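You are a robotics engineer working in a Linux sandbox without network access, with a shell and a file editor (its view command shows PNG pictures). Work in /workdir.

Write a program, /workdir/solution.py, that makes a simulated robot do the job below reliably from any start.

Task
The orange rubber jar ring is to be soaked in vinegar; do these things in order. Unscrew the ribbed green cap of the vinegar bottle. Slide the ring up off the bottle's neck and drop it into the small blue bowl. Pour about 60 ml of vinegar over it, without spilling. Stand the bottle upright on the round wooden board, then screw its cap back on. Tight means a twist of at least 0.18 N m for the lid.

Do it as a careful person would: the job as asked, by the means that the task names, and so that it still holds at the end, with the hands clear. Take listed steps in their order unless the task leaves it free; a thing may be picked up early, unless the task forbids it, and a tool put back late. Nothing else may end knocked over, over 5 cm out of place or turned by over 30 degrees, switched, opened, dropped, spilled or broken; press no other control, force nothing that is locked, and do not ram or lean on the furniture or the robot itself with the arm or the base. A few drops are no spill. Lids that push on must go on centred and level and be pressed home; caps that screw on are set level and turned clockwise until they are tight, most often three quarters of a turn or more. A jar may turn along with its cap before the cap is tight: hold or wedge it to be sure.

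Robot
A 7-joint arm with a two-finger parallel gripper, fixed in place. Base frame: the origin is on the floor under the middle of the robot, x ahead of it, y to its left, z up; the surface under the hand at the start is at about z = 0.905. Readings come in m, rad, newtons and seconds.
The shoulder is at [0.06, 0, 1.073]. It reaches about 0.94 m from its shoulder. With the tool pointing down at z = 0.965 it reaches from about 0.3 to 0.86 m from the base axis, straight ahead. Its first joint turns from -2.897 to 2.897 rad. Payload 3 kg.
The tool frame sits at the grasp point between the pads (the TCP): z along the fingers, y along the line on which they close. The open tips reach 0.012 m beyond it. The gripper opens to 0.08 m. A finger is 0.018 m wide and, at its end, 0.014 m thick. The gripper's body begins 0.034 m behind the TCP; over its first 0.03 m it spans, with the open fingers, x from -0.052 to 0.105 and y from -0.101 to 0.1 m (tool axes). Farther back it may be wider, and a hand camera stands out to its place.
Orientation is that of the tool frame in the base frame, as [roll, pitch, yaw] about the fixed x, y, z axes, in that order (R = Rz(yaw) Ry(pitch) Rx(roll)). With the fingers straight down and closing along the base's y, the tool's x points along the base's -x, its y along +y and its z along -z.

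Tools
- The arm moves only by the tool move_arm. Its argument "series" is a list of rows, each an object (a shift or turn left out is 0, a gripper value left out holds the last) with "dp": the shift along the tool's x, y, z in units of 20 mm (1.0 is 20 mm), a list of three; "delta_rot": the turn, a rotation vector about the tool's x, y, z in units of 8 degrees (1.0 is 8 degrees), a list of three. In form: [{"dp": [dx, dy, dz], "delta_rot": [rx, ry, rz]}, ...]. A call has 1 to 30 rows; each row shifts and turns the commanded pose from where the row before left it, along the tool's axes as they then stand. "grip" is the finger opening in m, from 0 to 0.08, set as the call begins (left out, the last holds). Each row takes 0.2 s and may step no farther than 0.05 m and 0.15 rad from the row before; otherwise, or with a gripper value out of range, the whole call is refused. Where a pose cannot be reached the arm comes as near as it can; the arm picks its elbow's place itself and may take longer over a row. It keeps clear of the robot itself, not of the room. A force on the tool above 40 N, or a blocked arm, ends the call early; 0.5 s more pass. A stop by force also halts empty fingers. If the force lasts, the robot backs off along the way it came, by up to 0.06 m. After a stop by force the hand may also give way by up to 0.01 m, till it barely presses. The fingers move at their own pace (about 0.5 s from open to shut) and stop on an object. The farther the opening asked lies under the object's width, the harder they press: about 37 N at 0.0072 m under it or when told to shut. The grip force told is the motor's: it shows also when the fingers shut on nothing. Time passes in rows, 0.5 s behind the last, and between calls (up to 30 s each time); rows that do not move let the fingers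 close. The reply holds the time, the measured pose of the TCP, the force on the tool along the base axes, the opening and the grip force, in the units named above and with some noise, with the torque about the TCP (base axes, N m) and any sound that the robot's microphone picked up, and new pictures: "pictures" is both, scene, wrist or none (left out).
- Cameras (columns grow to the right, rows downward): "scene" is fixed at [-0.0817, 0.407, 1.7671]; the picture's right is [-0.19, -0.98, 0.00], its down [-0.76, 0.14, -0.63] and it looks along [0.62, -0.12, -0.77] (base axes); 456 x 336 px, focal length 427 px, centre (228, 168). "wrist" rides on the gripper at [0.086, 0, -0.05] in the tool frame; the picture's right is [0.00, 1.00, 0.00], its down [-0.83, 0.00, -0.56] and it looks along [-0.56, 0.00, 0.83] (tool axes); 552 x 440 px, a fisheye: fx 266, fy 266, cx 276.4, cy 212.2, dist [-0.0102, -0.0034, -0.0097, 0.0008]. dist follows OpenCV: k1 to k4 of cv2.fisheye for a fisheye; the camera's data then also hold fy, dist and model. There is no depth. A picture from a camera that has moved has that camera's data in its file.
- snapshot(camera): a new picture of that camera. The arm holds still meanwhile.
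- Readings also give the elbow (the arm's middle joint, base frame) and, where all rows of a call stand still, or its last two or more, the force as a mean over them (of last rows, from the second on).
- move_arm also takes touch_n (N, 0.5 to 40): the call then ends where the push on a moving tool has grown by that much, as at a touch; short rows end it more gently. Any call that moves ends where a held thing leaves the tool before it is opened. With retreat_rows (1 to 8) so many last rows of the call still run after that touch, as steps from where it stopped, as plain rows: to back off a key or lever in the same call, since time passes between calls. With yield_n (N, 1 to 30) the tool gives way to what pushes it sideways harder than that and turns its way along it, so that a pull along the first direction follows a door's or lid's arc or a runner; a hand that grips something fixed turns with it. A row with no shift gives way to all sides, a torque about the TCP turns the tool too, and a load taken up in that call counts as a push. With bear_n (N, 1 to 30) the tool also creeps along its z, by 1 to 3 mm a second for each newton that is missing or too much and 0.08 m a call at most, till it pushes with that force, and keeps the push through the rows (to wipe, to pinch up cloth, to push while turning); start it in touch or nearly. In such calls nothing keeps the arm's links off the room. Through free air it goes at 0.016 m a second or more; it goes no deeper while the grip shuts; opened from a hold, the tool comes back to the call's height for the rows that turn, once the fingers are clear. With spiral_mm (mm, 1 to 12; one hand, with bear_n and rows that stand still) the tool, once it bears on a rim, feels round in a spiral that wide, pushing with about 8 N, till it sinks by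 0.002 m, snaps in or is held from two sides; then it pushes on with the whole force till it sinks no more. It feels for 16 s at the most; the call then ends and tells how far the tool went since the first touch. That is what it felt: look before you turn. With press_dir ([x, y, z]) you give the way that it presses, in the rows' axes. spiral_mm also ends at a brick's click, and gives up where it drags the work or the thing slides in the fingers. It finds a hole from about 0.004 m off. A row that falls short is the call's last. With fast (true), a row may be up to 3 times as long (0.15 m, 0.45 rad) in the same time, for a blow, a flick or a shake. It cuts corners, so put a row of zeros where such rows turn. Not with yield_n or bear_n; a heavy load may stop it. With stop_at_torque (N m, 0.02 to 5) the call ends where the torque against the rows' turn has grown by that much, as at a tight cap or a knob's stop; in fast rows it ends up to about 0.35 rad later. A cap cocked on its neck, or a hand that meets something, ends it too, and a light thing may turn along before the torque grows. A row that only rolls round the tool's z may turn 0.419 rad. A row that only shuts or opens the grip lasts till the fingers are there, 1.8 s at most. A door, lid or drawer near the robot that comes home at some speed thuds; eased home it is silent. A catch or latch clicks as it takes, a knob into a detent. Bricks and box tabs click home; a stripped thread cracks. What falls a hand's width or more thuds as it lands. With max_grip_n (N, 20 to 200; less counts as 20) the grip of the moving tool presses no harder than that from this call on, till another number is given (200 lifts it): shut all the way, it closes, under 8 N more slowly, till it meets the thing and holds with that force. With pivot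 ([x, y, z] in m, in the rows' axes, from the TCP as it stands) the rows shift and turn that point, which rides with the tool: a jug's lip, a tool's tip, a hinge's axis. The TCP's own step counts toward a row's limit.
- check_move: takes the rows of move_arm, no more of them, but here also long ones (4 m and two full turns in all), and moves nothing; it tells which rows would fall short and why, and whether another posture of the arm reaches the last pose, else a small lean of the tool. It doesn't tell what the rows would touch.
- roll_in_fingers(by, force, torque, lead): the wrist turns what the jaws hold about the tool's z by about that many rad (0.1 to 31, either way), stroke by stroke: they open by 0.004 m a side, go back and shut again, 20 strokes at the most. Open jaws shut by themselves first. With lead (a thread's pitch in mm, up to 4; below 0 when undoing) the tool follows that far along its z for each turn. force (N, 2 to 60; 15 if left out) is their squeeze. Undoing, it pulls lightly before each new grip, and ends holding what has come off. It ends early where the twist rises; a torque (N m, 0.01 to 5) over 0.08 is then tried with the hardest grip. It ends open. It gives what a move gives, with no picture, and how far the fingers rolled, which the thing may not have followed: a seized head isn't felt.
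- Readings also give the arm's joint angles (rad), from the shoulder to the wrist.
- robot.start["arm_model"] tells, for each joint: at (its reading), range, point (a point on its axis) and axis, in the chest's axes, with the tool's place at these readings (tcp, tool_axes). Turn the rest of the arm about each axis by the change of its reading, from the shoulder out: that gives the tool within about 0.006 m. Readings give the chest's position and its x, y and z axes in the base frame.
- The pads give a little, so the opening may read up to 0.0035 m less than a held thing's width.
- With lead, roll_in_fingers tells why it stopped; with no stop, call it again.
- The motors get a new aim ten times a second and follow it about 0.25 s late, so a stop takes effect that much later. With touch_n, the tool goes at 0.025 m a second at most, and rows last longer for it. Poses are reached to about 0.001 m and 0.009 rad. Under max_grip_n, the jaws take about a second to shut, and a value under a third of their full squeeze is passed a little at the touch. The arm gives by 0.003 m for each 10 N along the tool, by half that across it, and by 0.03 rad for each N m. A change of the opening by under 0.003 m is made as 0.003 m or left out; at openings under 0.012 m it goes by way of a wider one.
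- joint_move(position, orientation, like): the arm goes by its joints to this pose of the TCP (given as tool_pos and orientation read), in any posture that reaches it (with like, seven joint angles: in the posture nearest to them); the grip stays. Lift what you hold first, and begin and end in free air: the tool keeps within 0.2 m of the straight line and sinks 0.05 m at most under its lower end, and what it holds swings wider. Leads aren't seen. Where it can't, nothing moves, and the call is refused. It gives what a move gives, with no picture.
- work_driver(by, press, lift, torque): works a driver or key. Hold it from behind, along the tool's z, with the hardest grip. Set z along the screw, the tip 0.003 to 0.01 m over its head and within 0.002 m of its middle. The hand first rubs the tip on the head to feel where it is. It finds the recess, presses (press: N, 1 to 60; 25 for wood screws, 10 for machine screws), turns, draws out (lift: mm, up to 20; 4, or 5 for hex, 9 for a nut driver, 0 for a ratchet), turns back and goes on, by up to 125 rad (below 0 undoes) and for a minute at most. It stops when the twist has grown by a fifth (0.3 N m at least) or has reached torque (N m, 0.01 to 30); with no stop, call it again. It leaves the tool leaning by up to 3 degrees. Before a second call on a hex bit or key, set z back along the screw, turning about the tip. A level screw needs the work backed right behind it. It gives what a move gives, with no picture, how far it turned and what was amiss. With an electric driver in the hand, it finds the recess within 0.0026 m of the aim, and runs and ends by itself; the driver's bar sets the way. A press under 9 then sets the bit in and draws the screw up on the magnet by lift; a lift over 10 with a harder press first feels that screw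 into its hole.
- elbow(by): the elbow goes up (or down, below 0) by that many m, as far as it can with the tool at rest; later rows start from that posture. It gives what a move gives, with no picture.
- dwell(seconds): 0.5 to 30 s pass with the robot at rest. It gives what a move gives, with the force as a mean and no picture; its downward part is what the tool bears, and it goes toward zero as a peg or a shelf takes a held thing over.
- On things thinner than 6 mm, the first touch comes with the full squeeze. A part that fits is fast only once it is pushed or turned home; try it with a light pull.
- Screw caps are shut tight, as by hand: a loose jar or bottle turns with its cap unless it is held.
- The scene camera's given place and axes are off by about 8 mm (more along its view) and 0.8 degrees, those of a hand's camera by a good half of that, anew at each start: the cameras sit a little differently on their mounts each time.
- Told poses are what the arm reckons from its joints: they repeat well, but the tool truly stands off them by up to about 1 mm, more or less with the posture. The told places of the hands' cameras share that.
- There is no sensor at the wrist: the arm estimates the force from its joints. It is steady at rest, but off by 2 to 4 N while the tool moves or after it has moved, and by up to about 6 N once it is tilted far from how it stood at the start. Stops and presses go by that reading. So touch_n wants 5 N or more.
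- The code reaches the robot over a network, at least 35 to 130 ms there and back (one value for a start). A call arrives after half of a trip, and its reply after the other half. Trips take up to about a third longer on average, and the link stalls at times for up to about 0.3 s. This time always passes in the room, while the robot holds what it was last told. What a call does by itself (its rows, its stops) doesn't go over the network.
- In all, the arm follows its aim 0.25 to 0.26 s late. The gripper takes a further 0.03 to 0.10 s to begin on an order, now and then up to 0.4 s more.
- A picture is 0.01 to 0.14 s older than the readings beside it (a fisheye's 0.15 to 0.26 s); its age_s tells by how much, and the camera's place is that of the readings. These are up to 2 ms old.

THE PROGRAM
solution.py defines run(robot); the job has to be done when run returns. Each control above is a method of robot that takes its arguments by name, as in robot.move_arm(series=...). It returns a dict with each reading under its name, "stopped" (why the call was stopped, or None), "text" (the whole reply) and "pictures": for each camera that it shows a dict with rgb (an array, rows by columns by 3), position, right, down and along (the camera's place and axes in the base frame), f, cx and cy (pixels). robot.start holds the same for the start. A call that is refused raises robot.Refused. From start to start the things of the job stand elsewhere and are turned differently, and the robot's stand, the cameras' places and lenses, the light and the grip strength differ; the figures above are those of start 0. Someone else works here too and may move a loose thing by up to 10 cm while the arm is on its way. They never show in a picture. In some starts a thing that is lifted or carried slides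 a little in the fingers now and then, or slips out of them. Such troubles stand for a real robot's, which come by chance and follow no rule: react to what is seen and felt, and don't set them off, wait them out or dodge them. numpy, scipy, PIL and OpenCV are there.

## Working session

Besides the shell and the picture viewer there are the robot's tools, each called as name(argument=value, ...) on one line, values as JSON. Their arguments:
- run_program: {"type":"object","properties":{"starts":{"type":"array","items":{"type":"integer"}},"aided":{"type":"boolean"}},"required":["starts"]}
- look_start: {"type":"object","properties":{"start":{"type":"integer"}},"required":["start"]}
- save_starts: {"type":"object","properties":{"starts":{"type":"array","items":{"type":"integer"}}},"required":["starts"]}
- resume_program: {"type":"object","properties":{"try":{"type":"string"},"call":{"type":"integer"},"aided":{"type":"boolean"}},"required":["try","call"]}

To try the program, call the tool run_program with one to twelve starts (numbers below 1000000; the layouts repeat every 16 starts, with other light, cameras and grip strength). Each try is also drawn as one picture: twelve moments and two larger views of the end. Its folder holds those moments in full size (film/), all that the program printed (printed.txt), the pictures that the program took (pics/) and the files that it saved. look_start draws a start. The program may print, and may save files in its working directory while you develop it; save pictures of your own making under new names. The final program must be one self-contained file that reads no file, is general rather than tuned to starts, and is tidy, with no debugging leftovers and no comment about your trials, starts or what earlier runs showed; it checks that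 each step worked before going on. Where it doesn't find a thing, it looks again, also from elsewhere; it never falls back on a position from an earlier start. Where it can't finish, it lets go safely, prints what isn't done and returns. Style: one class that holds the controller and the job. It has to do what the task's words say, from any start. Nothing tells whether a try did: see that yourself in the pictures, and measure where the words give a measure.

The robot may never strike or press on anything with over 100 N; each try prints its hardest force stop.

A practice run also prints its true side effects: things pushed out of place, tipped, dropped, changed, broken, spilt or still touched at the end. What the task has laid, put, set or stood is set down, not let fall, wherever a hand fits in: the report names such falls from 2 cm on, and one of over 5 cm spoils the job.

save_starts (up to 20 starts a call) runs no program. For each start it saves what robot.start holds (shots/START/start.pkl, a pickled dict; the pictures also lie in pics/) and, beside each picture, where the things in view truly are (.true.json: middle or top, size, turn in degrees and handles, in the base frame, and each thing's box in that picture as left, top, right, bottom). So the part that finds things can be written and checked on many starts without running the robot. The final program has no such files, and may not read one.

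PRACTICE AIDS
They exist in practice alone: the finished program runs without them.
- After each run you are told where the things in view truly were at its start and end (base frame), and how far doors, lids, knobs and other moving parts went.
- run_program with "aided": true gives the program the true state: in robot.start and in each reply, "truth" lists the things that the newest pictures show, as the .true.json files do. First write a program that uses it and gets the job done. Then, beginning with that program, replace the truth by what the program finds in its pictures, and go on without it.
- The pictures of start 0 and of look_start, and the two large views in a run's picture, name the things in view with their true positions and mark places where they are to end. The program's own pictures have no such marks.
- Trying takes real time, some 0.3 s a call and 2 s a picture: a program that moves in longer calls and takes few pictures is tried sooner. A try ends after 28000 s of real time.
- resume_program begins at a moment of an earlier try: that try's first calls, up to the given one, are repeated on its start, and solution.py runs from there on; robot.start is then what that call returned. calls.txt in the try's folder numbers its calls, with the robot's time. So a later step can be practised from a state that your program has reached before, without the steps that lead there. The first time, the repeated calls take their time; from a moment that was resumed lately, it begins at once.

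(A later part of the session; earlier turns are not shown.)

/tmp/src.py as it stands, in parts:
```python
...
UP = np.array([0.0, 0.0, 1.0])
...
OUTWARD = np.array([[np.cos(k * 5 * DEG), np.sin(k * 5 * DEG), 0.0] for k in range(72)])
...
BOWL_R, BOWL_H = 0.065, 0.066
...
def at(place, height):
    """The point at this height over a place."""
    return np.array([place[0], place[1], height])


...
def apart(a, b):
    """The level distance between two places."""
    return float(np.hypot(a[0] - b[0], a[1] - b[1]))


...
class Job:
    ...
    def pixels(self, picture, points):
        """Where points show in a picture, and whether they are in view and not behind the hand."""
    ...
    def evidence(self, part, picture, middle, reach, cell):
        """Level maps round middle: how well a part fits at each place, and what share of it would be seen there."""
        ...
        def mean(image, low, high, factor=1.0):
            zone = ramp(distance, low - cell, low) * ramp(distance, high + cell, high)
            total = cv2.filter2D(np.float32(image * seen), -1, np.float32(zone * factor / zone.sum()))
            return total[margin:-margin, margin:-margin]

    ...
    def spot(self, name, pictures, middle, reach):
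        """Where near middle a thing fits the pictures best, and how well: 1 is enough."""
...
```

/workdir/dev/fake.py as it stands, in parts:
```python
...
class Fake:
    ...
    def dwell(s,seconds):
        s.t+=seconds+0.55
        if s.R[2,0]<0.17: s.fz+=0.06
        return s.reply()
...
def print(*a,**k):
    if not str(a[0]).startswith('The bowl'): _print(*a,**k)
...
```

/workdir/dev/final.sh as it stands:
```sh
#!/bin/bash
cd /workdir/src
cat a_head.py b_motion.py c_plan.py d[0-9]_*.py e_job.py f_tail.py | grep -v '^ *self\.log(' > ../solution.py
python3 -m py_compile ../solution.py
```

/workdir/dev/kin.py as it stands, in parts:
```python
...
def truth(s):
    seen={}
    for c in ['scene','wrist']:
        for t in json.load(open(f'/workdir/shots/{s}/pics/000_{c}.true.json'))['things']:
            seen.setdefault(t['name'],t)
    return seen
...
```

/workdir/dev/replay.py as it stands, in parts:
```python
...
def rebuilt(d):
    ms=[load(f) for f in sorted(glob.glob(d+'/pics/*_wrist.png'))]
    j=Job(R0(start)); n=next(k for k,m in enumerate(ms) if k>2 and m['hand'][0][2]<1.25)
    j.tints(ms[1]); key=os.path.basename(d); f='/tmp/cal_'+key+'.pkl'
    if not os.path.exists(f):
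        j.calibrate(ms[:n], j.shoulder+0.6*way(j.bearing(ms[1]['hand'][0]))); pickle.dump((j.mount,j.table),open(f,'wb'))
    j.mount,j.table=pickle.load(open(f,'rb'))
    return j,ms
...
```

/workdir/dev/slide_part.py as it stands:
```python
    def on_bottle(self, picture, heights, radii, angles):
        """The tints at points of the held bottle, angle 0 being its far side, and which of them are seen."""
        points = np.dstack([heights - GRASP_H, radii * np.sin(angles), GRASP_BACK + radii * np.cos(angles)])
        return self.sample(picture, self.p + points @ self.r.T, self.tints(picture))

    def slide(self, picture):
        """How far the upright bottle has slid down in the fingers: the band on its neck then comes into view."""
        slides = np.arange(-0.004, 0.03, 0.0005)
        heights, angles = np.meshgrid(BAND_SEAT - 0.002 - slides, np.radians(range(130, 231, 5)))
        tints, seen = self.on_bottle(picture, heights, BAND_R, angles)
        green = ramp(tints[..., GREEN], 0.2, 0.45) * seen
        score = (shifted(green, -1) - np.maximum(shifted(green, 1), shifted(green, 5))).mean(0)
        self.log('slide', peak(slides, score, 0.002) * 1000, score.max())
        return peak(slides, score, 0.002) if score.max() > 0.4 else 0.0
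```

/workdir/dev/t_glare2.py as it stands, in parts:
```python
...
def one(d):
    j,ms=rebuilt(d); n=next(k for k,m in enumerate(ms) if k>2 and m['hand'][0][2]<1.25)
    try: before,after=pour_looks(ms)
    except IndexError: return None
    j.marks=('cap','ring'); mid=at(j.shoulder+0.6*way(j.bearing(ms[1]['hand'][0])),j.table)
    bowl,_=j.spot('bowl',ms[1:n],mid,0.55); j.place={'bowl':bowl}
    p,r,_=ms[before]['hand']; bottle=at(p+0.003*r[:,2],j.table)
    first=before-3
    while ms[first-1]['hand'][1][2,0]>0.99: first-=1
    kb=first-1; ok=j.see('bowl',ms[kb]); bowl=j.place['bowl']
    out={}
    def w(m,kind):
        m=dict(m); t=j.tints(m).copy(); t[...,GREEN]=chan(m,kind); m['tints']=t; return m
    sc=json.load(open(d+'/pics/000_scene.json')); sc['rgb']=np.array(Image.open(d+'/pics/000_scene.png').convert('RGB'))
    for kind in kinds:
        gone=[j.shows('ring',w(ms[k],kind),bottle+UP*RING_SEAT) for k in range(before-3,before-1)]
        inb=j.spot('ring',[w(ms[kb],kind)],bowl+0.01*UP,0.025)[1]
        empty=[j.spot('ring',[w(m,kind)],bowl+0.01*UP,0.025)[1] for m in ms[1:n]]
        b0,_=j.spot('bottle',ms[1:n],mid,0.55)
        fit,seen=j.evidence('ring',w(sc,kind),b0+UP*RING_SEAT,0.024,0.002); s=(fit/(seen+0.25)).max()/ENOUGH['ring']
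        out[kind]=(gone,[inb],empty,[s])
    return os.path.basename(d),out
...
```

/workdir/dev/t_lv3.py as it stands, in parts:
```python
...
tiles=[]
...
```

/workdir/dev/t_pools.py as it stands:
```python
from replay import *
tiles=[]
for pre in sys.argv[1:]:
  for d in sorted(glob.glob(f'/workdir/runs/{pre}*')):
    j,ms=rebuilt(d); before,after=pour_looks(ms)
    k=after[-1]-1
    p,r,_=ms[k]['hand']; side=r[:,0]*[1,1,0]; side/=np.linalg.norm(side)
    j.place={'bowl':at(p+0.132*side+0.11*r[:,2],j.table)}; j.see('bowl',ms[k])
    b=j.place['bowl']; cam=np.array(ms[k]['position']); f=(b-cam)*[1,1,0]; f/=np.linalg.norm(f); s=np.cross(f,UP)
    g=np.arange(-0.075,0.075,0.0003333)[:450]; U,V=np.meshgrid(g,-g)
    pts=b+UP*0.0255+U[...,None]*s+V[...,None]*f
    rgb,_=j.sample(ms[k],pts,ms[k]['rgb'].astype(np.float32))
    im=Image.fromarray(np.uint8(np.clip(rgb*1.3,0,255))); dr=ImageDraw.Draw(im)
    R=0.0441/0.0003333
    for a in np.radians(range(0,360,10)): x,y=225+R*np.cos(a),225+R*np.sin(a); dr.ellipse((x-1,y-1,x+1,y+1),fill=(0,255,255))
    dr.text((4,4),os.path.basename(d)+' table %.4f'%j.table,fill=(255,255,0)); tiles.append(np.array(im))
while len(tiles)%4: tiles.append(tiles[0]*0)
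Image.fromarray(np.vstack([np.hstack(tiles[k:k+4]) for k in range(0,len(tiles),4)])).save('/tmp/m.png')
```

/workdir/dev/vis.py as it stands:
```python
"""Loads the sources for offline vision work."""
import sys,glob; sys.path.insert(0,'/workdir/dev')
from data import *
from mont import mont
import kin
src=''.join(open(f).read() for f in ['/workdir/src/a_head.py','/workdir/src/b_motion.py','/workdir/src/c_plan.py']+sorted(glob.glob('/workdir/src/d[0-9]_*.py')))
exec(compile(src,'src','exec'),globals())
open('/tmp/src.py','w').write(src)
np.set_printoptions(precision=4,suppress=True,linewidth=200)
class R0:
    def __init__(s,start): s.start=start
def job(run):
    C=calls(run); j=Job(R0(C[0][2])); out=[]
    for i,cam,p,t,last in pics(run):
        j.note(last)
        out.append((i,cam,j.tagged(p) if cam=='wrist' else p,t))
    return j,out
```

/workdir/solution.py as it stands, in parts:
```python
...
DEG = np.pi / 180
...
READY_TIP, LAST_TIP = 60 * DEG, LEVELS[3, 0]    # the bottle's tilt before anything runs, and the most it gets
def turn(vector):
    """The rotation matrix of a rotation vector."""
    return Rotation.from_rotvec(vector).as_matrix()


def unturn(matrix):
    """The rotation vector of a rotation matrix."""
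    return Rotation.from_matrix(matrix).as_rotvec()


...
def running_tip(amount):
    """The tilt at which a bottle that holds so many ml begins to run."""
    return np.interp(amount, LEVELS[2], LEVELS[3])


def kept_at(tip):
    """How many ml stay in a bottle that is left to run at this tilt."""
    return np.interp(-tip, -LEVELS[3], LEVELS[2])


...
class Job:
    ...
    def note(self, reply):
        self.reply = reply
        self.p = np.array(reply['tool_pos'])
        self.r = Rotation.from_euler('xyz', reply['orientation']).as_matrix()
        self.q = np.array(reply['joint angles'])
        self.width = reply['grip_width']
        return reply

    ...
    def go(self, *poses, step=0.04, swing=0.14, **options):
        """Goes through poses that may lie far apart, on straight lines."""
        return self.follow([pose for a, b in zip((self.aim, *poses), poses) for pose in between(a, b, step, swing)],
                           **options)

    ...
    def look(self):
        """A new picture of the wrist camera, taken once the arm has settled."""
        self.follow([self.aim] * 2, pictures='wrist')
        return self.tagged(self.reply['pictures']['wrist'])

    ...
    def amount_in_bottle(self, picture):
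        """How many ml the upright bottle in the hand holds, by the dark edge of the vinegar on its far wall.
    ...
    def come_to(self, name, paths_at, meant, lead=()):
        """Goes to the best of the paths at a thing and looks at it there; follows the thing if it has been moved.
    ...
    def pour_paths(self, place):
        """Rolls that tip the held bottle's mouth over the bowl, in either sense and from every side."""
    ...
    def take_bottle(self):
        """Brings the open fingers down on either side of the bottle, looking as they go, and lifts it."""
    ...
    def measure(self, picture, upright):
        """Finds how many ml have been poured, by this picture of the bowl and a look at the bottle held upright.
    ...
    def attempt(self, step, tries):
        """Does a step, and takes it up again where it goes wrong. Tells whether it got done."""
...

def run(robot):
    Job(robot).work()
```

```bash
cd /workdir; cp solution.py old/final_054.py; cp -r src src_054; python3 - <<'E'
s=open('/workdir/old/final_054.py').read()
s=s[:s.index('def run(robot):')]+'''class Trial(Job):
    def run_out(self, amount, ready, further, style):
        hand, r = ready
        sense, kept = np.sign(unturn(r.T @ further[1])[2]), kept_at(self.tip)
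        tip = running_tip(kept - amount)
        for extra in np.radians([-6, 0.1, 0.25, 0.4, 0.55]):
            swing = 0.14 if style == 0 else (3 * DEG if extra < 0 else 0.5 * DEG)
            self.go((hand, r @ turn([0, 0, sense * (tip + extra - READY_TIP)])), swing=swing)
            if np.arccos(self.r[2, 0]) > tip - 0.15 * DEG:
                break
        self.note(self.robot.dwell(seconds=9))
        self.tip = np.arccos(self.r[2, 0])
        self.go(ready)
        return tip, extra

    def pour(self):
        self.take_bottle()
        index, picture = self.come_to('bowl', self.pour_paths, ('bowl',), lead=(1,))
        upright, peek, near, ready, further, _ = self.pour_paths(self.place['bowl'])[index]
        self.measure(picture, upright)
        print('full %.0f' % self.full)
        for k in range(16):
            style = k // 2 % 2
            self.go(peek, near, ready, step=0.03)
            tip, extra = self.run_out(10 if k else 25, ready, further, style)
            self.go(near, peek, upright, step=0.03)
            self.note(self.robot.dwell(seconds=2))
            left = self.amount_in_bottle(self.look()) or 0
            print('%d s%d %.2f %.2f x%.2f left %.1f res %.1f' % (k, style, tip / DEG, self.tip / DEG, extra / DEG, left, left - kept_at(self.tip)))


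def run(robot):
    job = Trial(robot)
    for step in (job.survey, job.uncap, job.move_ring, job.pour):
        job.attempt(step, 1 if step == job.pour else 3)
'''
open('/workdir/solution.py','w').write(s)
E
python3 -m py_compile solution.py
```

```text
(no output)
```

run_program(starts=[424,425,435], aided=true)

```text
start 424: the program ran to its end; ended at 620 s after 297 calls; force stops 0; side effects: vinegar bottle is still touched; picture: runs/055_start424/film.png
truly, at the start (base frame, m): condiment bottle middle [0.576, 0.382, 1.021], turned 23.0 degrees; rubber jar seal middle [0.576, 0.382, 1.077], turned 23.0 degrees; small bowl middle [0.439, 0.424, 0.938], turned 131.0 degrees; round cheese board middle [0.576, 0.154, 0.912], turned 131.0 degrees; lid middle [0.576, 0.382, 1.132], turned 23.0 degrees
truly, at the end (base frame, m): condiment bottle middle [0.569, 0.311, 1.107], turned 60.0 degrees; small bowl middle [0.439, 0.424, 0.938], turned 131.0 degrees; lid middle [0.305, 0.598, 0.914], turned 6.0 degrees
full 379
0 s0 81.56 81.52 x0.10 left 358.0 res 3.5
1 s0 82.01 82.09 x0.10 left 347.2 res 4.3
2 s1 82.59 82.49 x0.10 left 339.1 res 4.4
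3 s1 82.99 83.12 x0.10 left 326.3 res 4.4
4 s0 83.62 83.70 x0.25 left 311.3 res 0.9
5 s0 84.19 84.33 x0.25 left 296.1 res -1.5
6 s1 84.82 84.90 x0.10 left 282.4 res -3.7
7 s1 85.37 85.42 x0.10 left 273.5 res -1.4
8 s0 85.86 85.87 x0.10 left 256.3 res -8.3
9 s0 86.32 86.50 x0.25 left 241.4 res -9.0
10 s1 86.95 87.14 x0.10 left 232.7 res -3.5
11 s1 87.58 87.82 x0.25 left 209.7 res -11.1
12 s0 88.27 88.11 x0.10 left 199.8 res -14.5
13 s0 88.55 88.68 x0.10 left 186.3 res -15.1
14 s1 89.13 89.31 x0.10 left 175.7 res -11.6
15 s1 89.76 90.11 x0.25 left 0.0 res -169.2

start 425: the program ran to its end; ended at 622 s after 287 calls; force stops 0; side effects: vinegar bottle is still touched; picture: runs/055_start425/film.png
truly, at the start (base frame, m): condiment bottle middle [0.355, 0.379, 1.021], turned -164.0 degrees; rubber jar seal middle [0.355, 0.379, 1.077], turned -164.0 degrees; small bowl middle [0.437, 0.578, 0.938], turned 111.0 degrees; round cheese board middle [0.65, 0.391, 0.912], turned 104.0 degrees; lid middle [0.355, 0.379, 1.132], turned -164.0 degrees
truly, at the end (base frame, m): condiment bottle middle [0.581, 0.486, 1.099], turned 142.0 degrees; small bowl middle [0.437, 0.578, 0.938], turned 111.0 degrees; round cheese board middle [0.65, 0.391, 0.912], turned 104.0 degrees; lid middle [0.217, 0.527, 0.914], turned 129.0 degrees
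full 389
0 s0 81.04 81.00 x0.10 left 366.9 res 2.0
1 s0 81.50 81.52 x0.10 left 358.1 res 3.7
2 s1 82.01 81.92 x0.10 left 348.0 res 1.7
3 s1 82.42 82.38 x0.10 left 347.0 res 9.9
4 s0 82.87 83.30 x0.25 left 316.8 res -1.7
5 s0 83.79 83.70 x0.10 left 299.2 res -11.2
6 s1 84.19 84.39 x0.10 left 260.5 res -36.0
7 s1 84.88 85.02 x0.10 left 240.4 res -43.3
8 s0 85.47 85.53 x0.10 left 231.1 res -41.2
9 s0 85.98 86.10 x0.10 left 216.8 res -42.6
10 s1 86.55 86.79 x0.10 left 202.8 res -41.2
11 s1 87.24 87.42 x0.10 left 191.1 res -38.7
12 s0 87.87 87.88 x0.10 left 180.1 res -39.3
13 s0 88.32 88.28 x0.10 left 0.0 res -210.4
14 s1 88.73 89.08 x0.10 left 0.0 res -192.4
15 s1 89.53 89.71 x0.10 left 0.0 res -178.2

start 435: the program ran to its end; ended at 695 s after 380 calls; force stops 0; side effects: vinegar bottle is still touched; picture: runs/055_start435/film.png
truly, at the start (base frame, m): condiment bottle middle [0.547, 0.622, 1.021], turned 172.0 degrees; rubber jar seal middle [0.547, 0.622, 1.077], turned 172.0 degrees; small bowl middle [0.397, 0.52, 0.938], turned -109.0 degrees; round cheese board middle [0.751, 0.421, 0.912], turned 7.0 degrees
truly, at the end (base frame, m): condiment bottle middle [0.564, 0.486, 1.098], turned -158.0 degrees; small bowl middle [0.397, 0.52, 0.938], turned -109.0 degrees; round cheese board middle [0.751, 0.421, 0.912], turned 7.0 degrees; lid middle [0.542, 0.309, 0.914], turned 38.0 degrees
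full 367
0 s0 82.15 82.09 x0.10 left 346.8 res 3.9
1 s0 82.59 82.61 x0.10 left 335.3 res 2.9
2 s1 83.10 83.12 x0.10 left 325.5 res 3.5
3 s1 83.62 83.70 x0.10 left 299.1 res -11.3
4 s0 84.19 84.21 x0.25 left 287.1 res -12.8
5 s0 84.71 84.73 x0.10 left 271.2 res -18.3
6 s1 85.21 85.30 x0.10 left 253.7 res -23.7
7 s1 85.75 85.93 x0.10 left 243.3 res -20.0
8 s0 86.38 86.39 x0.10 left 215.9 res -37.0
9 s0 86.83 86.79 x0.10 left 201.5 res -42.4
10 s1 87.24 87.59 x0.25 left 186.5 res -39.4
11 s1 88.04 88.51 x0.25 left 168.0 res -37.3
12 s0 88.95 88.91 x0.10 left 0.0 res -196.2
13 s0 89.36 89.31 x0.10 left 0.0 res -187.2
14 s1 89.76 89.83 x0.10 left 0.0 res -175.6
15 s1 90.27 90.29 x0.10 left 246.4 res 81.1
```

```bash
cd /workdir; bash dev/final.sh; md5sum solution.py old/final_054.py; grep -nE "open\(|pickle|truth|self\.log|Trial" solution.py | head
```

```text
34e0bc9a1dd7a29fdc251050259a3e45  solution.py
34e0bc9a1dd7a29fdc251050259a3e45  old/final_054.py
```

run_program(starts=[432,433,437,428,431,471,451,458,463,465])

```text
start 432: the program ran to its end; ended at 365 s after 244 calls; force stops 0; side effects: none; picture: runs/056_start432/film.png
truly, at the start (base frame, m): condiment bottle middle [0.482, 0.576, 1.021], turned -107.0 degrees; rubber jar seal middle [0.482, 0.576, 1.077], turned -107.0 degrees; small bowl middle [0.363, 0.515, 0.938], turned -133.0 degrees; round cheese board middle [0.537, 0.178, 0.912], turned 72.0 degrees; lid middle [0.482, 0.576, 1.132], turned -107.0 degrees
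truly, at the end (base frame, m): condiment bottle middle [0.545, 0.177, 1.035], turned 99.0 degrees; small bowl middle [0.363, 0.515, 0.938], turned -133.0 degrees; round cheese board middle [0.538, 0.179, 0.912], turned 71.0 degrees; lid middle [0.545, 0.177, 1.146], turned 80.0 degrees
The bowl holds about 62 ml.
The job is done.

start 433: the program ran to its end; ended at 419 s after 285 calls; force stops 0; side effects: none; picture: runs/056_start433/film.png
truly, at the start (base frame, m): condiment bottle middle [0.547, 0.392, 1.021], turned 179.0 degrees; rubber jar seal middle [0.547, 0.392, 1.077], turned 179.0 degrees; small bowl middle [0.264, 0.406, 0.938], turned -17.0 degrees; round cheese board middle [0.586, 0.095, 0.912], turned 130.0 degrees; lid middle [0.547, 0.392, 1.132], turned 179.0 degrees
truly, at the end (base frame, m): condiment bottle middle [0.581, 0.093, 1.035], turned 54.0 degrees; small bowl middle [0.264, 0.406, 0.938], turned -17.0 degrees; round cheese board middle [0.587, 0.096, 0.912], turned 129.0 degrees; lid middle [0.581, 0.093, 1.146], turned -96.0 degrees
Trouble: the bowl is no longer where it was.
Trouble: the bowl is no longer where it was.
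Trouble: the bowl is no longer where it was.
The bowl holds about 55 ml.
The job is done.

start 437: the program ran to its end; ended at 418 s after 282 calls; force stops 0; side effects: none; picture: runs/056_start437/film.png
truly, at the start (base frame, m): condiment bottle middle [0.75, 0.145, 1.021], turned 95.0 degrees; rubber jar seal middle [0.75, 0.145, 1.077], turned 95.0 degrees; small bowl middle [0.556, 0.128, 0.938], turned 55.0 degrees; round cheese board middle [0.579, -0.181, 0.912], turned -70.0 degrees
truly, at the end (base frame, m): condiment bottle middle [0.576, -0.181, 1.035], turned -68.0 degrees; small bowl middle [0.556, 0.128, 0.938], turned 55.0 degrees; round cheese board middle [0.58, -0.181, 0.912], turned -71.0 degrees; lid middle [0.576, -0.181, 1.146], turned 173.0 degrees
The bowl holds about 60 ml.
The job is done.

start 428: the program ran to its end; ended at 352 s after 229 calls; force stops 0; side effects: none; picture: runs/056_start428/film.png
truly, at the start (base frame, m): condiment bottle middle [0.291, 0.408, 1.021], turned 116.0 degrees; rubber jar seal middle [0.291, 0.408, 1.077], turned 116.0 degrees; small bowl middle [0.426, 0.654, 0.938], turned 95.0 degrees; round cheese board middle [0.462, 0.309, 0.912], turned 168.0 degrees; lid middle [0.291, 0.408, 1.132], turned 116.0 degrees
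truly, at the end (base frame, m): condiment bottle middle [0.458, 0.312, 1.035], turned 11.0 degrees; small bowl middle [0.426, 0.654, 0.938], turned 95.0 degrees; round cheese board middle [0.462, 0.31, 0.912], turned 167.0 degrees; lid middle [0.458, 0.312, 1.146], turned -126.0 degrees
The bowl holds about 58 ml.
The job is done.

start 431: the program ran to its end; ended at 393 s after 258 calls; force stops 0; side effects: none; picture: runs/056_start431/film.png
truly, at the start (base frame, m): condiment bottle middle [0.746, -0.018, 1.021], turned -180.0 degrees; rubber jar seal middle [0.746, -0.018, 1.077], turned -180.0 degrees; small bowl middle [0.75, 0.151, 0.938], turned 40.0 degrees; round cheese board middle [0.458, -0.174, 0.912], turned 38.0 degrees; lid middle [0.746, -0.018, 1.132], turned -180.0 degrees
truly, at the end (base frame, m): condiment bottle middle [0.458, -0.179, 1.035], turned 70.0 degrees; small bowl middle [0.75, 0.151, 0.938], turned 40.0 degrees; round cheese board middle [0.459, -0.174, 0.912], turned 37.0 degrees; lid middle [0.458, -0.179, 1.146], turned 71.0 degrees
The bowl holds about 61 ml.
The job is done.

start 471: the program ran to its end; ended at 510 s after 352 calls; force stops 0; side effects: none; picture: runs/056_start471/film.png
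truly, at the start (base frame, m): condiment bottle middle [0.622, 0.069, 1.021], turned 131.0 degrees; rubber jar seal middle [0.622, 0.069, 1.077], turned 131.0 degrees; small bowl middle [0.699, 0.221, 0.938], turned 53.0 degrees; round cheese board middle [0.733, -0.294, 0.912], turned -7.0 degrees; lid middle [0.622, 0.069, 1.132], turned 131.0 degrees; lilac bunch middle [0.476, -0.552, 1.231], turned 135.0 degrees
truly, at the end (base frame, m): condiment bottle middle [0.727, -0.291, 1.035], turned -33.0 degrees; small bowl middle [0.699, 0.221, 0.938], turned 53.0 degrees; round cheese board middle [0.733, -0.294, 0.912], turned -8.0 degrees; lid middle [0.727, -0.291, 1.146], turned 37.0 degrees
The bowl holds about 54 ml.
Trouble: the cap left the fingers.
Trouble: the cap left the fingers.
The job is done.

start 451: the program ran to its end; ended at 511 s after 386 calls; force stops 1, the hardest at 40 N; side effects: none; picture: runs/056_start451/film.png
truly, at the start (base frame, m): condiment bottle middle [0.547, 0.622, 1.021], turned 172.0 degrees; rubber jar seal middle [0.547, 0.622, 1.077], turned 172.0 degrees; small bowl middle [0.397, 0.52, 0.938], turned -109.0 degrees; round cheese board middle [0.751, 0.422, 0.912], turned 7.0 degrees; lid middle [0.547, 0.622, 1.132], turned 172.0 degrees
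truly, at the end (base frame, m): condiment bottle middle [0.749, 0.42, 1.035], turned -11.0 degrees; small bowl middle [0.397, 0.52, 0.938], turned -109.0 degrees; round cheese board middle [0.75, 0.423, 0.912], turned 6.0 degrees; lid middle [0.749, 0.42, 1.146], turned 86.0 degrees
The bowl holds about 59 ml.
The job is done.

start 458: the program ran to its end; ended at 464 s after 351 calls; force stops 1, the hardest at 40 N; side effects: none; picture: runs/056_start458/film.png
truly, at the start (base frame, m): condiment bottle middle [0.584, 0.641, 1.021], turned -169.0 degrees; rubber jar seal middle [0.584, 0.641, 1.077], turned -169.0 degrees; small bowl middle [0.303, 0.512, 0.938], turned -8.0 degrees; round cheese board middle [0.679, 0.341, 0.912], turned 56.0 degrees
truly, at the end (base frame, m): condiment bottle middle [0.678, 0.34, 1.035], turned 33.0 degrees; small bowl middle [0.303, 0.512, 0.938], turned -8.0 degrees; round cheese board middle [0.679, 0.341, 0.912], turned 55.0 degrees; lid middle [0.678, 0.34, 1.146], turned -114.0 degrees
The bowl holds about 59 ml.
The job is done.

start 463: the program ran to its end; ended at 373 s after 251 calls; force stops 0; side effects: none; picture: runs/056_start463/film.png
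truly, at the start (base frame, m): condiment bottle middle [0.746, -0.018, 1.021], turned -180.0 degrees; rubber jar seal middle [0.746, -0.018, 1.077], turned -180.0 degrees; small bowl middle [0.75, 0.151, 0.938], turned 40.0 degrees; round cheese board middle [0.458, -0.174, 0.912], turned 38.0 degrees
truly, at the end (base frame, m): condiment bottle middle [0.459, -0.175, 1.035], turned 75.0 degrees; small bowl middle [0.75, 0.151, 0.938], turned 40.0 degrees; round cheese board middle [0.459, -0.174, 0.912], turned 37.0 degrees; lid middle [0.459, -0.175, 1.146], turned 86.0 degrees
The bowl holds about 63 ml.
The job is done.

start 465: the program ran to its end; ended at 375 s after 258 calls; force stops 0; side effects: none; picture: runs/056_start465/film.png
truly, at the start (base frame, m): condiment bottle middle [0.547, 0.392, 1.021], turned 179.0 degrees; rubber jar seal middle [0.547, 0.392, 1.077], turned 179.0 degrees; small bowl middle [0.264, 0.406, 0.938], turned -17.0 degrees; round cheese board middle [0.586, 0.095, 0.912], turned 130.0 degrees; lid middle [0.547, 0.392, 1.132], turned 179.0 degrees
truly, at the end (base frame, m): condiment bottle middle [0.586, 0.093, 1.035], turned 49.0 degrees; small bowl middle [0.264, 0.406, 0.938], turned -17.0 degrees; round cheese board middle [0.586, 0.096, 0.912], turned 129.0 degrees; lid middle [0.586, 0.093, 1.146], turned 121.0 degrees
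The bowl holds about 60 ml.
The job is done.
```

```bash
cd /workdir/dev; for s in 428 431 432 433 437 451 458 463 465 471; do python3 t_check.py 056_start$s 2>&1 | tail -1 | cut -c1-330; done; python3 t_pools.py 056; cp /tmp/m.png /tmp/pools.png; ls ../runs/056_start433/pics | grep -c png; ls ../runs/056_start433/pics | grep png | tr '\n' ' ' | sed 's/_wrist.png/w/g; s/_scene.png/s/g'
```

```text
056_start428 full 412 s0.87 [tint 35 edge None level 39 (raw 39 slide 0 s0.84)] [tint 58 edge 57 level 57 (raw 57 slide 0 s0.94)] | 58 ml
056_start431 full 350 s0.85 [tint 28 edge None level 34 (raw 34 slide 0 s0.94)] [tint 52 edge 48 level 53 (raw 53 slide 0 s0.92)] [tint 61 edge 58 level 63 (raw 63 slide 0 s0.88)] | 61 ml
056_start432 full 326 s0.58 [tint 41 edge None level 41 (raw 47 slide 2 s0.88)] [tint 63 edge 58 level 54 (raw 64 slide 4 s0.96)] | 62 ml
056_start433 full 378 s0.86 [tint 43 edge 42 level 44 (raw 44 slide 0 s0.55)] [tint 55 edge 54 level 56 (raw 56 slide 0 s0.64)] | 55 ml
056_start437 full 355 s1.00 [tint 31 edge None level 29 (raw 29 slide 0 s0.37)] [tint 49 edge 45 level 44 (raw 44 slide 0 s0.87)] [tint 64 edge 60 level 59 (raw 59 slide 0 s0.91)] | 60 ml
056_start451 full 325 s0.50 [tint 40 edge 40 level 40 (raw 40 slide 0 s0.66)] [tint 54 edge 54 level 55 (raw 55 slide 0 s0.85)] [tint 58 edge 60 level 60 (raw 60 slide 0 s0.84)] | 59 ml
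056_start458 full 383 s0.91 [tint 34 edge None level 33 (raw 33 slide 0 s0.66)] [tint 59 edge 58 level 60 (raw 60 slide 0 s0.40)] | 59 ml
056_start463 full 358 s1.00 [tint 34 edge None level 33 (raw 33 slide 0 s0.56)] [tint 66 edge None level 60 (raw 60 slide 0 s0.95)] | 63 ml
056_start465 full 414 s0.93 [tint 32 edge None level 31 (raw 35 slide 1 s0.55)] [tint 60 edge 60 level 56 (raw 59 slide 1 s0.57)] | 60 ml
056_start471 full 437 s0.52 [tint 31 edge None level 43 (raw 43 slide 0 s0.85)] [tint 54 edge 48 level 59 (raw 59 slide 0 s0.81)] | 54 ml
60
000s 000w 002w 005w 008w 010w 013w 015w 018w 020w 023w 027w 030w 032w 055w 058w 061w 085w 087w 090w 109w 112w 114w 128w 142w 145w 149w 160w 163w 167w 169w 174w 176w 180w 183w 189w 194w 197w 200w 206w 210w 215s 222w 224w 227s 234w 236w 239w 241s 248w 253w 255w 257w 265w 268w 270w 295w 297w 300w 325w 
```

View /workdir/runs/056_start433/film.png

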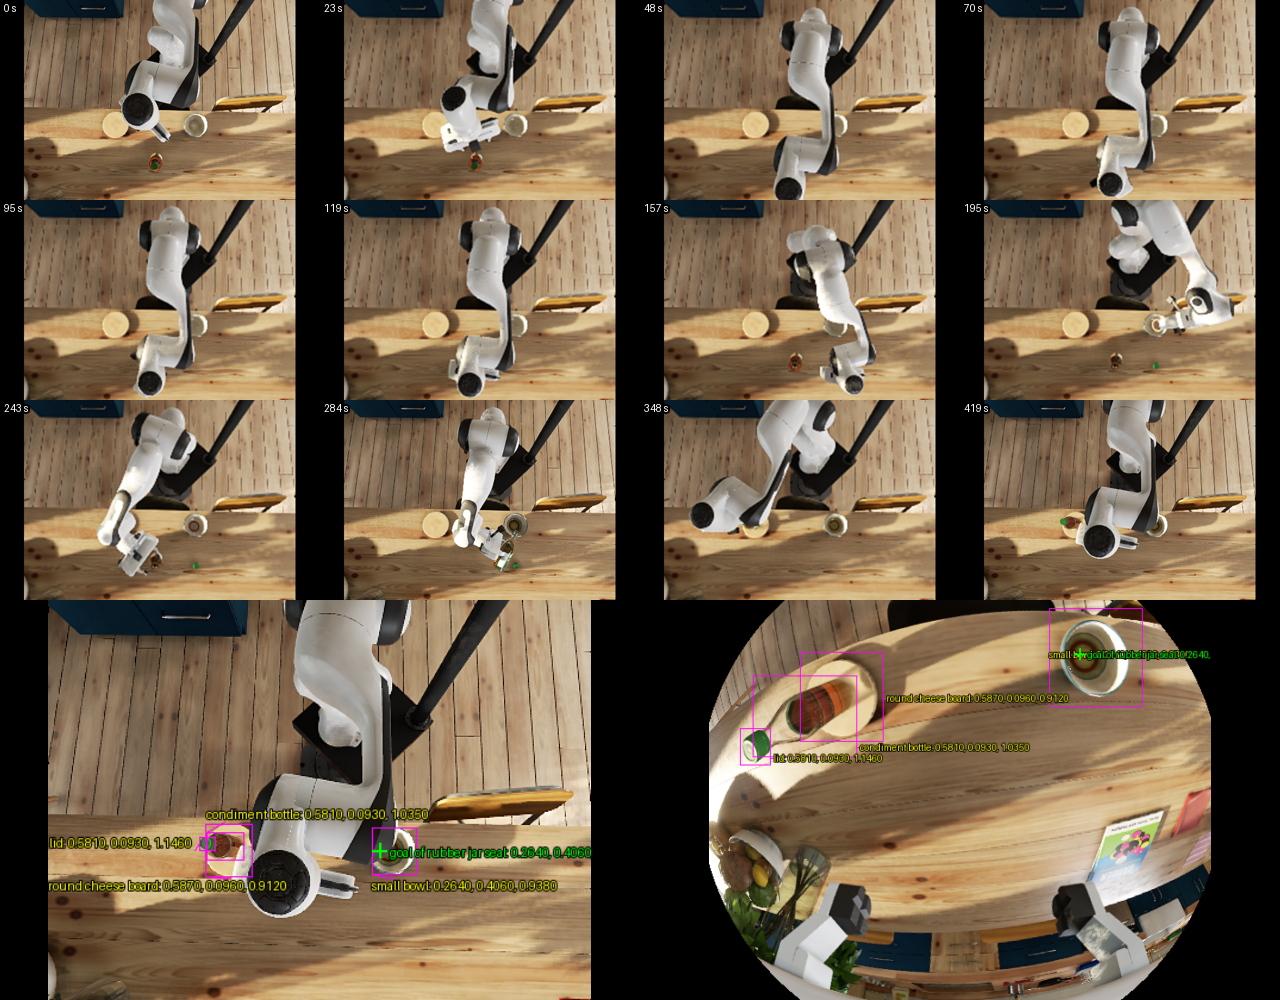

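View /workdir/runs/056_start471/film.png

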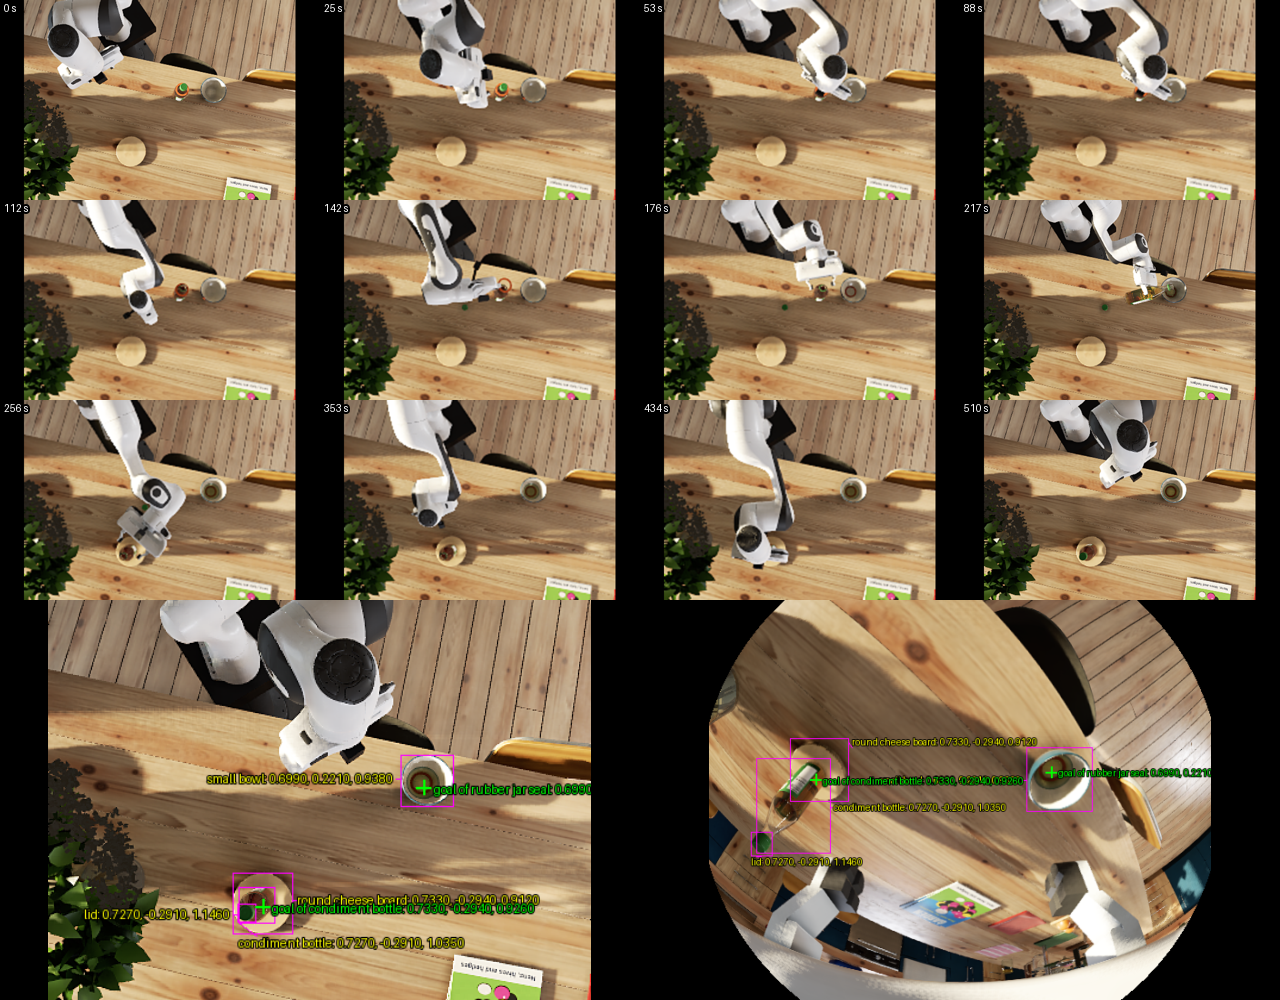

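```bash
cd /workdir/dev; cat > t_433.py <<'E'
from replay import *
d='/workdir/runs/056_start433'; j,ms=rebuilt(d); tiles=[]
true=at([0.264,0.406],j.table)
for m in ms:
    k=int(m['file'][:3])
    if not 160<=k<=197: continue
    m['hand']=(*m['hand'][:2],0.004 if k<186 else 0.026)
    j.place={'bowl':true}; p,s=j.spot('bowl',[m],true,0.015); p2,s2=j.spot('bowl',[m],true,0.13)
    fit,seen=j.evidence('bowl',m,true+UP*BOWL_H,0.005,0.001)
    print(k,m['hand'][0].round(3),'near',((p-true)[:2]*1000).round(1),round(s,2),'far',((p2-true)[:2]*1000).round(1),round(s2,2),'seen',seen.mean().round(2))
    im=m['rgb'].copy(); u,v,sn=j.pixels(m,(true+UP*BOWL_H+BOWL_R*OUTWARD)[None])
    for a,b,c in zip(u[0],v[0],sn[0]): cv2.circle(im,(int(a),int(b)),1,(0,255,0) if c else (255,0,0),-1)
    cv2.putText(im,str(k),(4,24),0,0.8,(255,255,0),2); tiles.append(im)
while len(tiles)%3: tiles.append(tiles[0]*0)
Image.fromarray(np.vstack([np.hstack(tiles[k:k+3]) for k in range(0,9,3)])).save('/tmp/m.png')
E
python3 t_433.py
```

```text
160 [0.255 0.413 1.133] near [-1.1  0.3] 1.72 far [-1.1  0.3] 1.72 seen 1.0
163 [0.25  0.414 1.048] near [-2.   2.4] 0.89 far [-2.   2.4] 0.89 seen 0.9
167 [0.255 0.42  1.133] near [-0.4  1.4] 1.69 far [-0.4  1.4] 1.69 seen 1.0
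169 [0.256 0.421 1.048] near [-0.9  3.5] 0.83 far [-0.9  3.5] 0.83 seen 0.9
174 [0.264 0.424 1.133] near [0.1 2.5] 1.6 far [0.1 2.5] 1.6 seen 1.0
176 [0.264 0.425 1.048] near [1.6 2.3] 0.95 far [1.6 2.3] 0.95 seen 0.9
180 [0.272 0.423 1.133] near [1.1 2.2] 1.68 far [1.1 2.2] 1.68 seen 1.0
183 [0.274 0.422 1.048] near [3.1 2.5] 0.99 far [3.1 2.5] 0.99 seen 0.9
189 [0.276 0.422 1.133] near [1.3 1.9] 1.73 far [1.3 1.9] 1.73 seen 1.0
194 [0.548 0.362 1.219] near [ 5.7 -2.6] 1.09 far [ 5.7 -2.6] 1.09 seen 0.9
197 [0.551 0.376 1.169] near [ 7.1 -3.1] 1.26 far [ 7.1 -3.1] 1.26 seen 0.69
```

View /tmp/m.png

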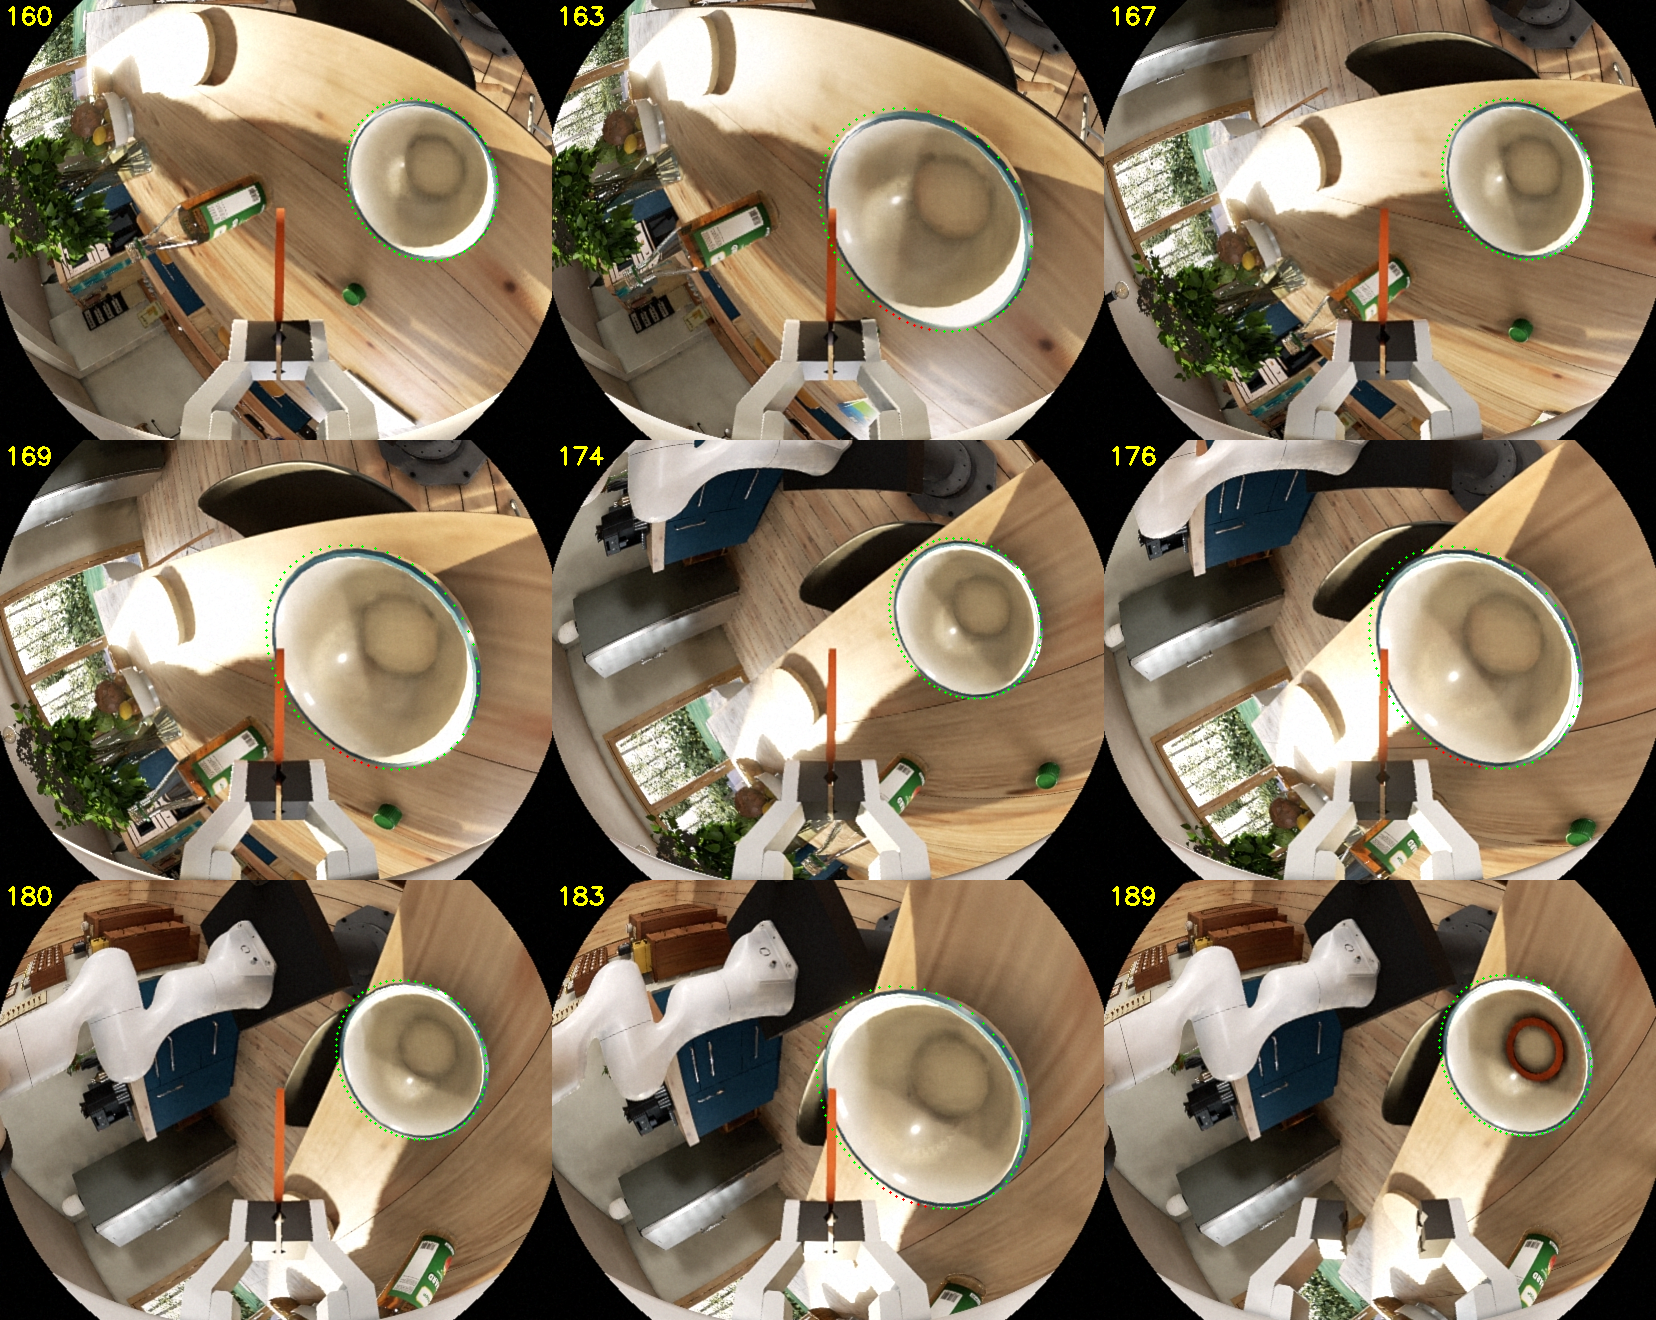

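```bash
cd /workdir/dev; cat > t_bowlfit.py <<'E'
from replay import *
import vis
from multiprocessing import Pool
base=vis.blur
def one(d):
    cv2.setNumThreads(1)
    name=os.path.basename(d); s=int(name.split('start')[1]); true=kin.truth(s%16)['small bowl']['centre']
    j,ms=rebuilt(d); true=at(true,j.table); out=[]
    looks=[m for m in ms if apart(m['hand'][0],true)<0.04 and abs(m['hand'][1][2,2]+0.707)<0.02 and m['hand'][0][2]<1.15]
    close=[m for m in looks if m['hand'][0][2]<1.07]
    if not close: return name+' no close look (bowl moved?)'
    m=close[0]; m['hand']=(*m['hand'][:2],0.004)
    hs=[round(float(j.spot('bowl',[m],true+UP*h,0.015)[1]),2) for h in (-0.006,-0.003,0,0.003)]
    sig=[]
    for sg in (1.5,2.2):
        vis.blur=lambda im,x:base(im,sg if x==0.7 else x); sig.append(round(float(j.spot('bowl',[m],true,0.015)[1]),2))
    vis.blur=base
    return f'{name} table {j.table:.4f} by height {hs} blurred {sig}'
ds=[d for pre in sys.argv[1:] for d in sorted(glob.glob(f'/workdir/runs/{pre}*'))]
with Pool(2) as p:
    for line in p.imap(one,ds): print(line,flush=True)
E
OMP_NUM_THREADS=1 timeout 570 python3 t_bowlfit.py 052 053 054 056 | cut -c5-
```

```text
start400 table 0.9065 by height [1.04, 1.56, 1.49, 0.96] blurred [1.52, 1.51]
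start401 table 0.9065 by height [1.3, 1.72, 1.69, 1.0] blurred [1.71, 1.7]
start402 table 0.9046 by height [0.58, 1.65, 1.73, 1.38] blurred [1.72, 1.7]
start403 table 0.9060 by height [0.86, 1.53, 1.53, 1.01] blurred [1.51, 1.49]
start404 table 0.9060 by height [0.78, 1.62, 1.65, 1.25] blurred [1.65, 1.63]
start405 table 0.9056 by height [0.83, 1.74, 1.71, 1.17] blurred [1.72, 1.7]
start406 table 0.9067 by height [1.42, 1.72, 1.6, 0.97] blurred [1.66, 1.66]
start407 table 0.9022 by height [0.5, 0.67, 1.61, 1.61] blurred [1.6, 1.54]
start408 table 0.9049 by height [0.51, 1.36, 1.58, 1.38] blurred [1.52, 1.45]
start409 table 0.9053 by height [0.59, 1.7, 1.66, 1.06] blurred [1.68, 1.67]
start410 table 0.9046 by height [0.55, 1.73, 1.7, 1.13] blurred [1.71, 1.7]
start411 table 0.9051 by height [0.62, 1.73, 1.74, 1.48] blurred [1.73, 1.73]
start412 table 0.9068 by height [1.79, 1.69, 1.06, 0.83] blurred [1.36, 1.5]
start413 table 0.9056 by height [0.63, 1.66, 1.64, 1.09] blurred [1.63, 1.62]
start414 table 0.9058 by height [1.0, 1.66, 1.61, 1.07] blurred [1.62, 1.58]
start415 table 0.9054 by height [0.88, 1.69, 1.64, 1.16] blurred [1.65, 1.65]
start416 table 0.9051 by height [0.5, 1.56, 1.56, 1.15] blurred [1.54, 1.52]
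start417 table 0.9056 by height [0.79, 1.67, 1.67, 1.14] blurred [1.67, 1.64]
start418 table 0.9057 by height [0.56, 1.71, 1.64, 0.93] blurred [1.65, 1.66]
start419 table 0.9088 by height [1.66, 1.62, 1.18, 0.83] blurred [1.45, 1.51]
start420 table 0.9060 by height [1.2, 1.49, 1.57, 1.06] blurred [1.53, 1.48]
start421 table 0.9057 by height [0.56, 1.7, 1.69, 1.18] blurred [1.68, 1.67]
start422 table 0.9059 by height [1.27, 1.67, 1.49, 0.86] blurred [1.6, 1.61]
start423 table 0.9041 by height [1.05, 1.59, 1.52, 0.97] blurred [1.57, 1.54]
start424 table 0.9050 by height [0.52, 1.54, 1.63, 1.42] blurred [1.6, 1.55]
start425 table 0.9051 by height [0.68, 1.68, 1.61, 1.01] blurred [1.61, 1.59]
start429 table 0.9059 by height [0.87, 1.66, 1.63, 1.04] blurred [1.62, 1.6]
start430 table 0.9032 by height [0.59, 1.5, 1.59, 1.19] blurred [1.56, 1.48]
start434 table 0.9051 by height [0.59, 1.67, 1.68, 1.17] blurred [1.67, 1.65]
start435 table 0.9065 by height [0.82, 1.57, 1.49, 0.98] blurred [1.52, 1.51]
start436 table 0.9072 by height [1.36, 1.68, 1.52, 0.98] blurred [1.57, 1.57]
start438 table 0.9067 by height [1.69, 1.72, 1.45, 0.81] blurred [1.6, 1.64]
start439 table 0.9062 by height [1.05, 1.56, 1.56, 0.87] blurred [1.57, 1.58]
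start442 table 0.9056 by height [1.27, 1.65, 1.59, 0.94] blurred [1.63, 1.61]
start443 table 0.9049 by height [0.67, 1.64, 1.66, 1.27] blurred [1.65, 1.64]
start455 table 0.9051 by height [0.58, 1.59, 1.56, 0.89] blurred [1.56, 1.55]
start428 table 0.9059 by height [0.55, 1.64, 1.52, 0.89] blurred [1.57, 1.52]
start431 table 0.9043 by height [0.58, 1.44, 1.69, 1.47] blurred [1.67, 1.64]
start432 table 0.9061 by height [1.01, 1.5, 1.55, 1.0] blurred [1.5, 1.49]
start433 table 0.9083 by height [1.68, 1.67, 0.89, 0.75] blurred [1.27, 1.44]
start437 table 0.9047 by height [0.59, 1.67, 1.64, 1.07] blurred [1.64, 1.63]
start451 table 0.9043 by height [0.63, 1.39, 1.49, 1.37] blurred [1.49, 1.47]
start458 table 0.9050 by height [0.69, 1.67, 1.63, 1.04] blurred [1.64, 1.64]
start463 table 0.9054 by height [1.11, 1.65, 1.59, 1.1] blurred [1.62, 1.59]
start465 table 0.9053 by height [0.92, 1.71, 1.66, 0.92] blurred [1.67, 1.65]
start471 table 0.9052 by height [0.73, 1.68, 1.6, 0.92] blurred [1.65, 1.66]
```

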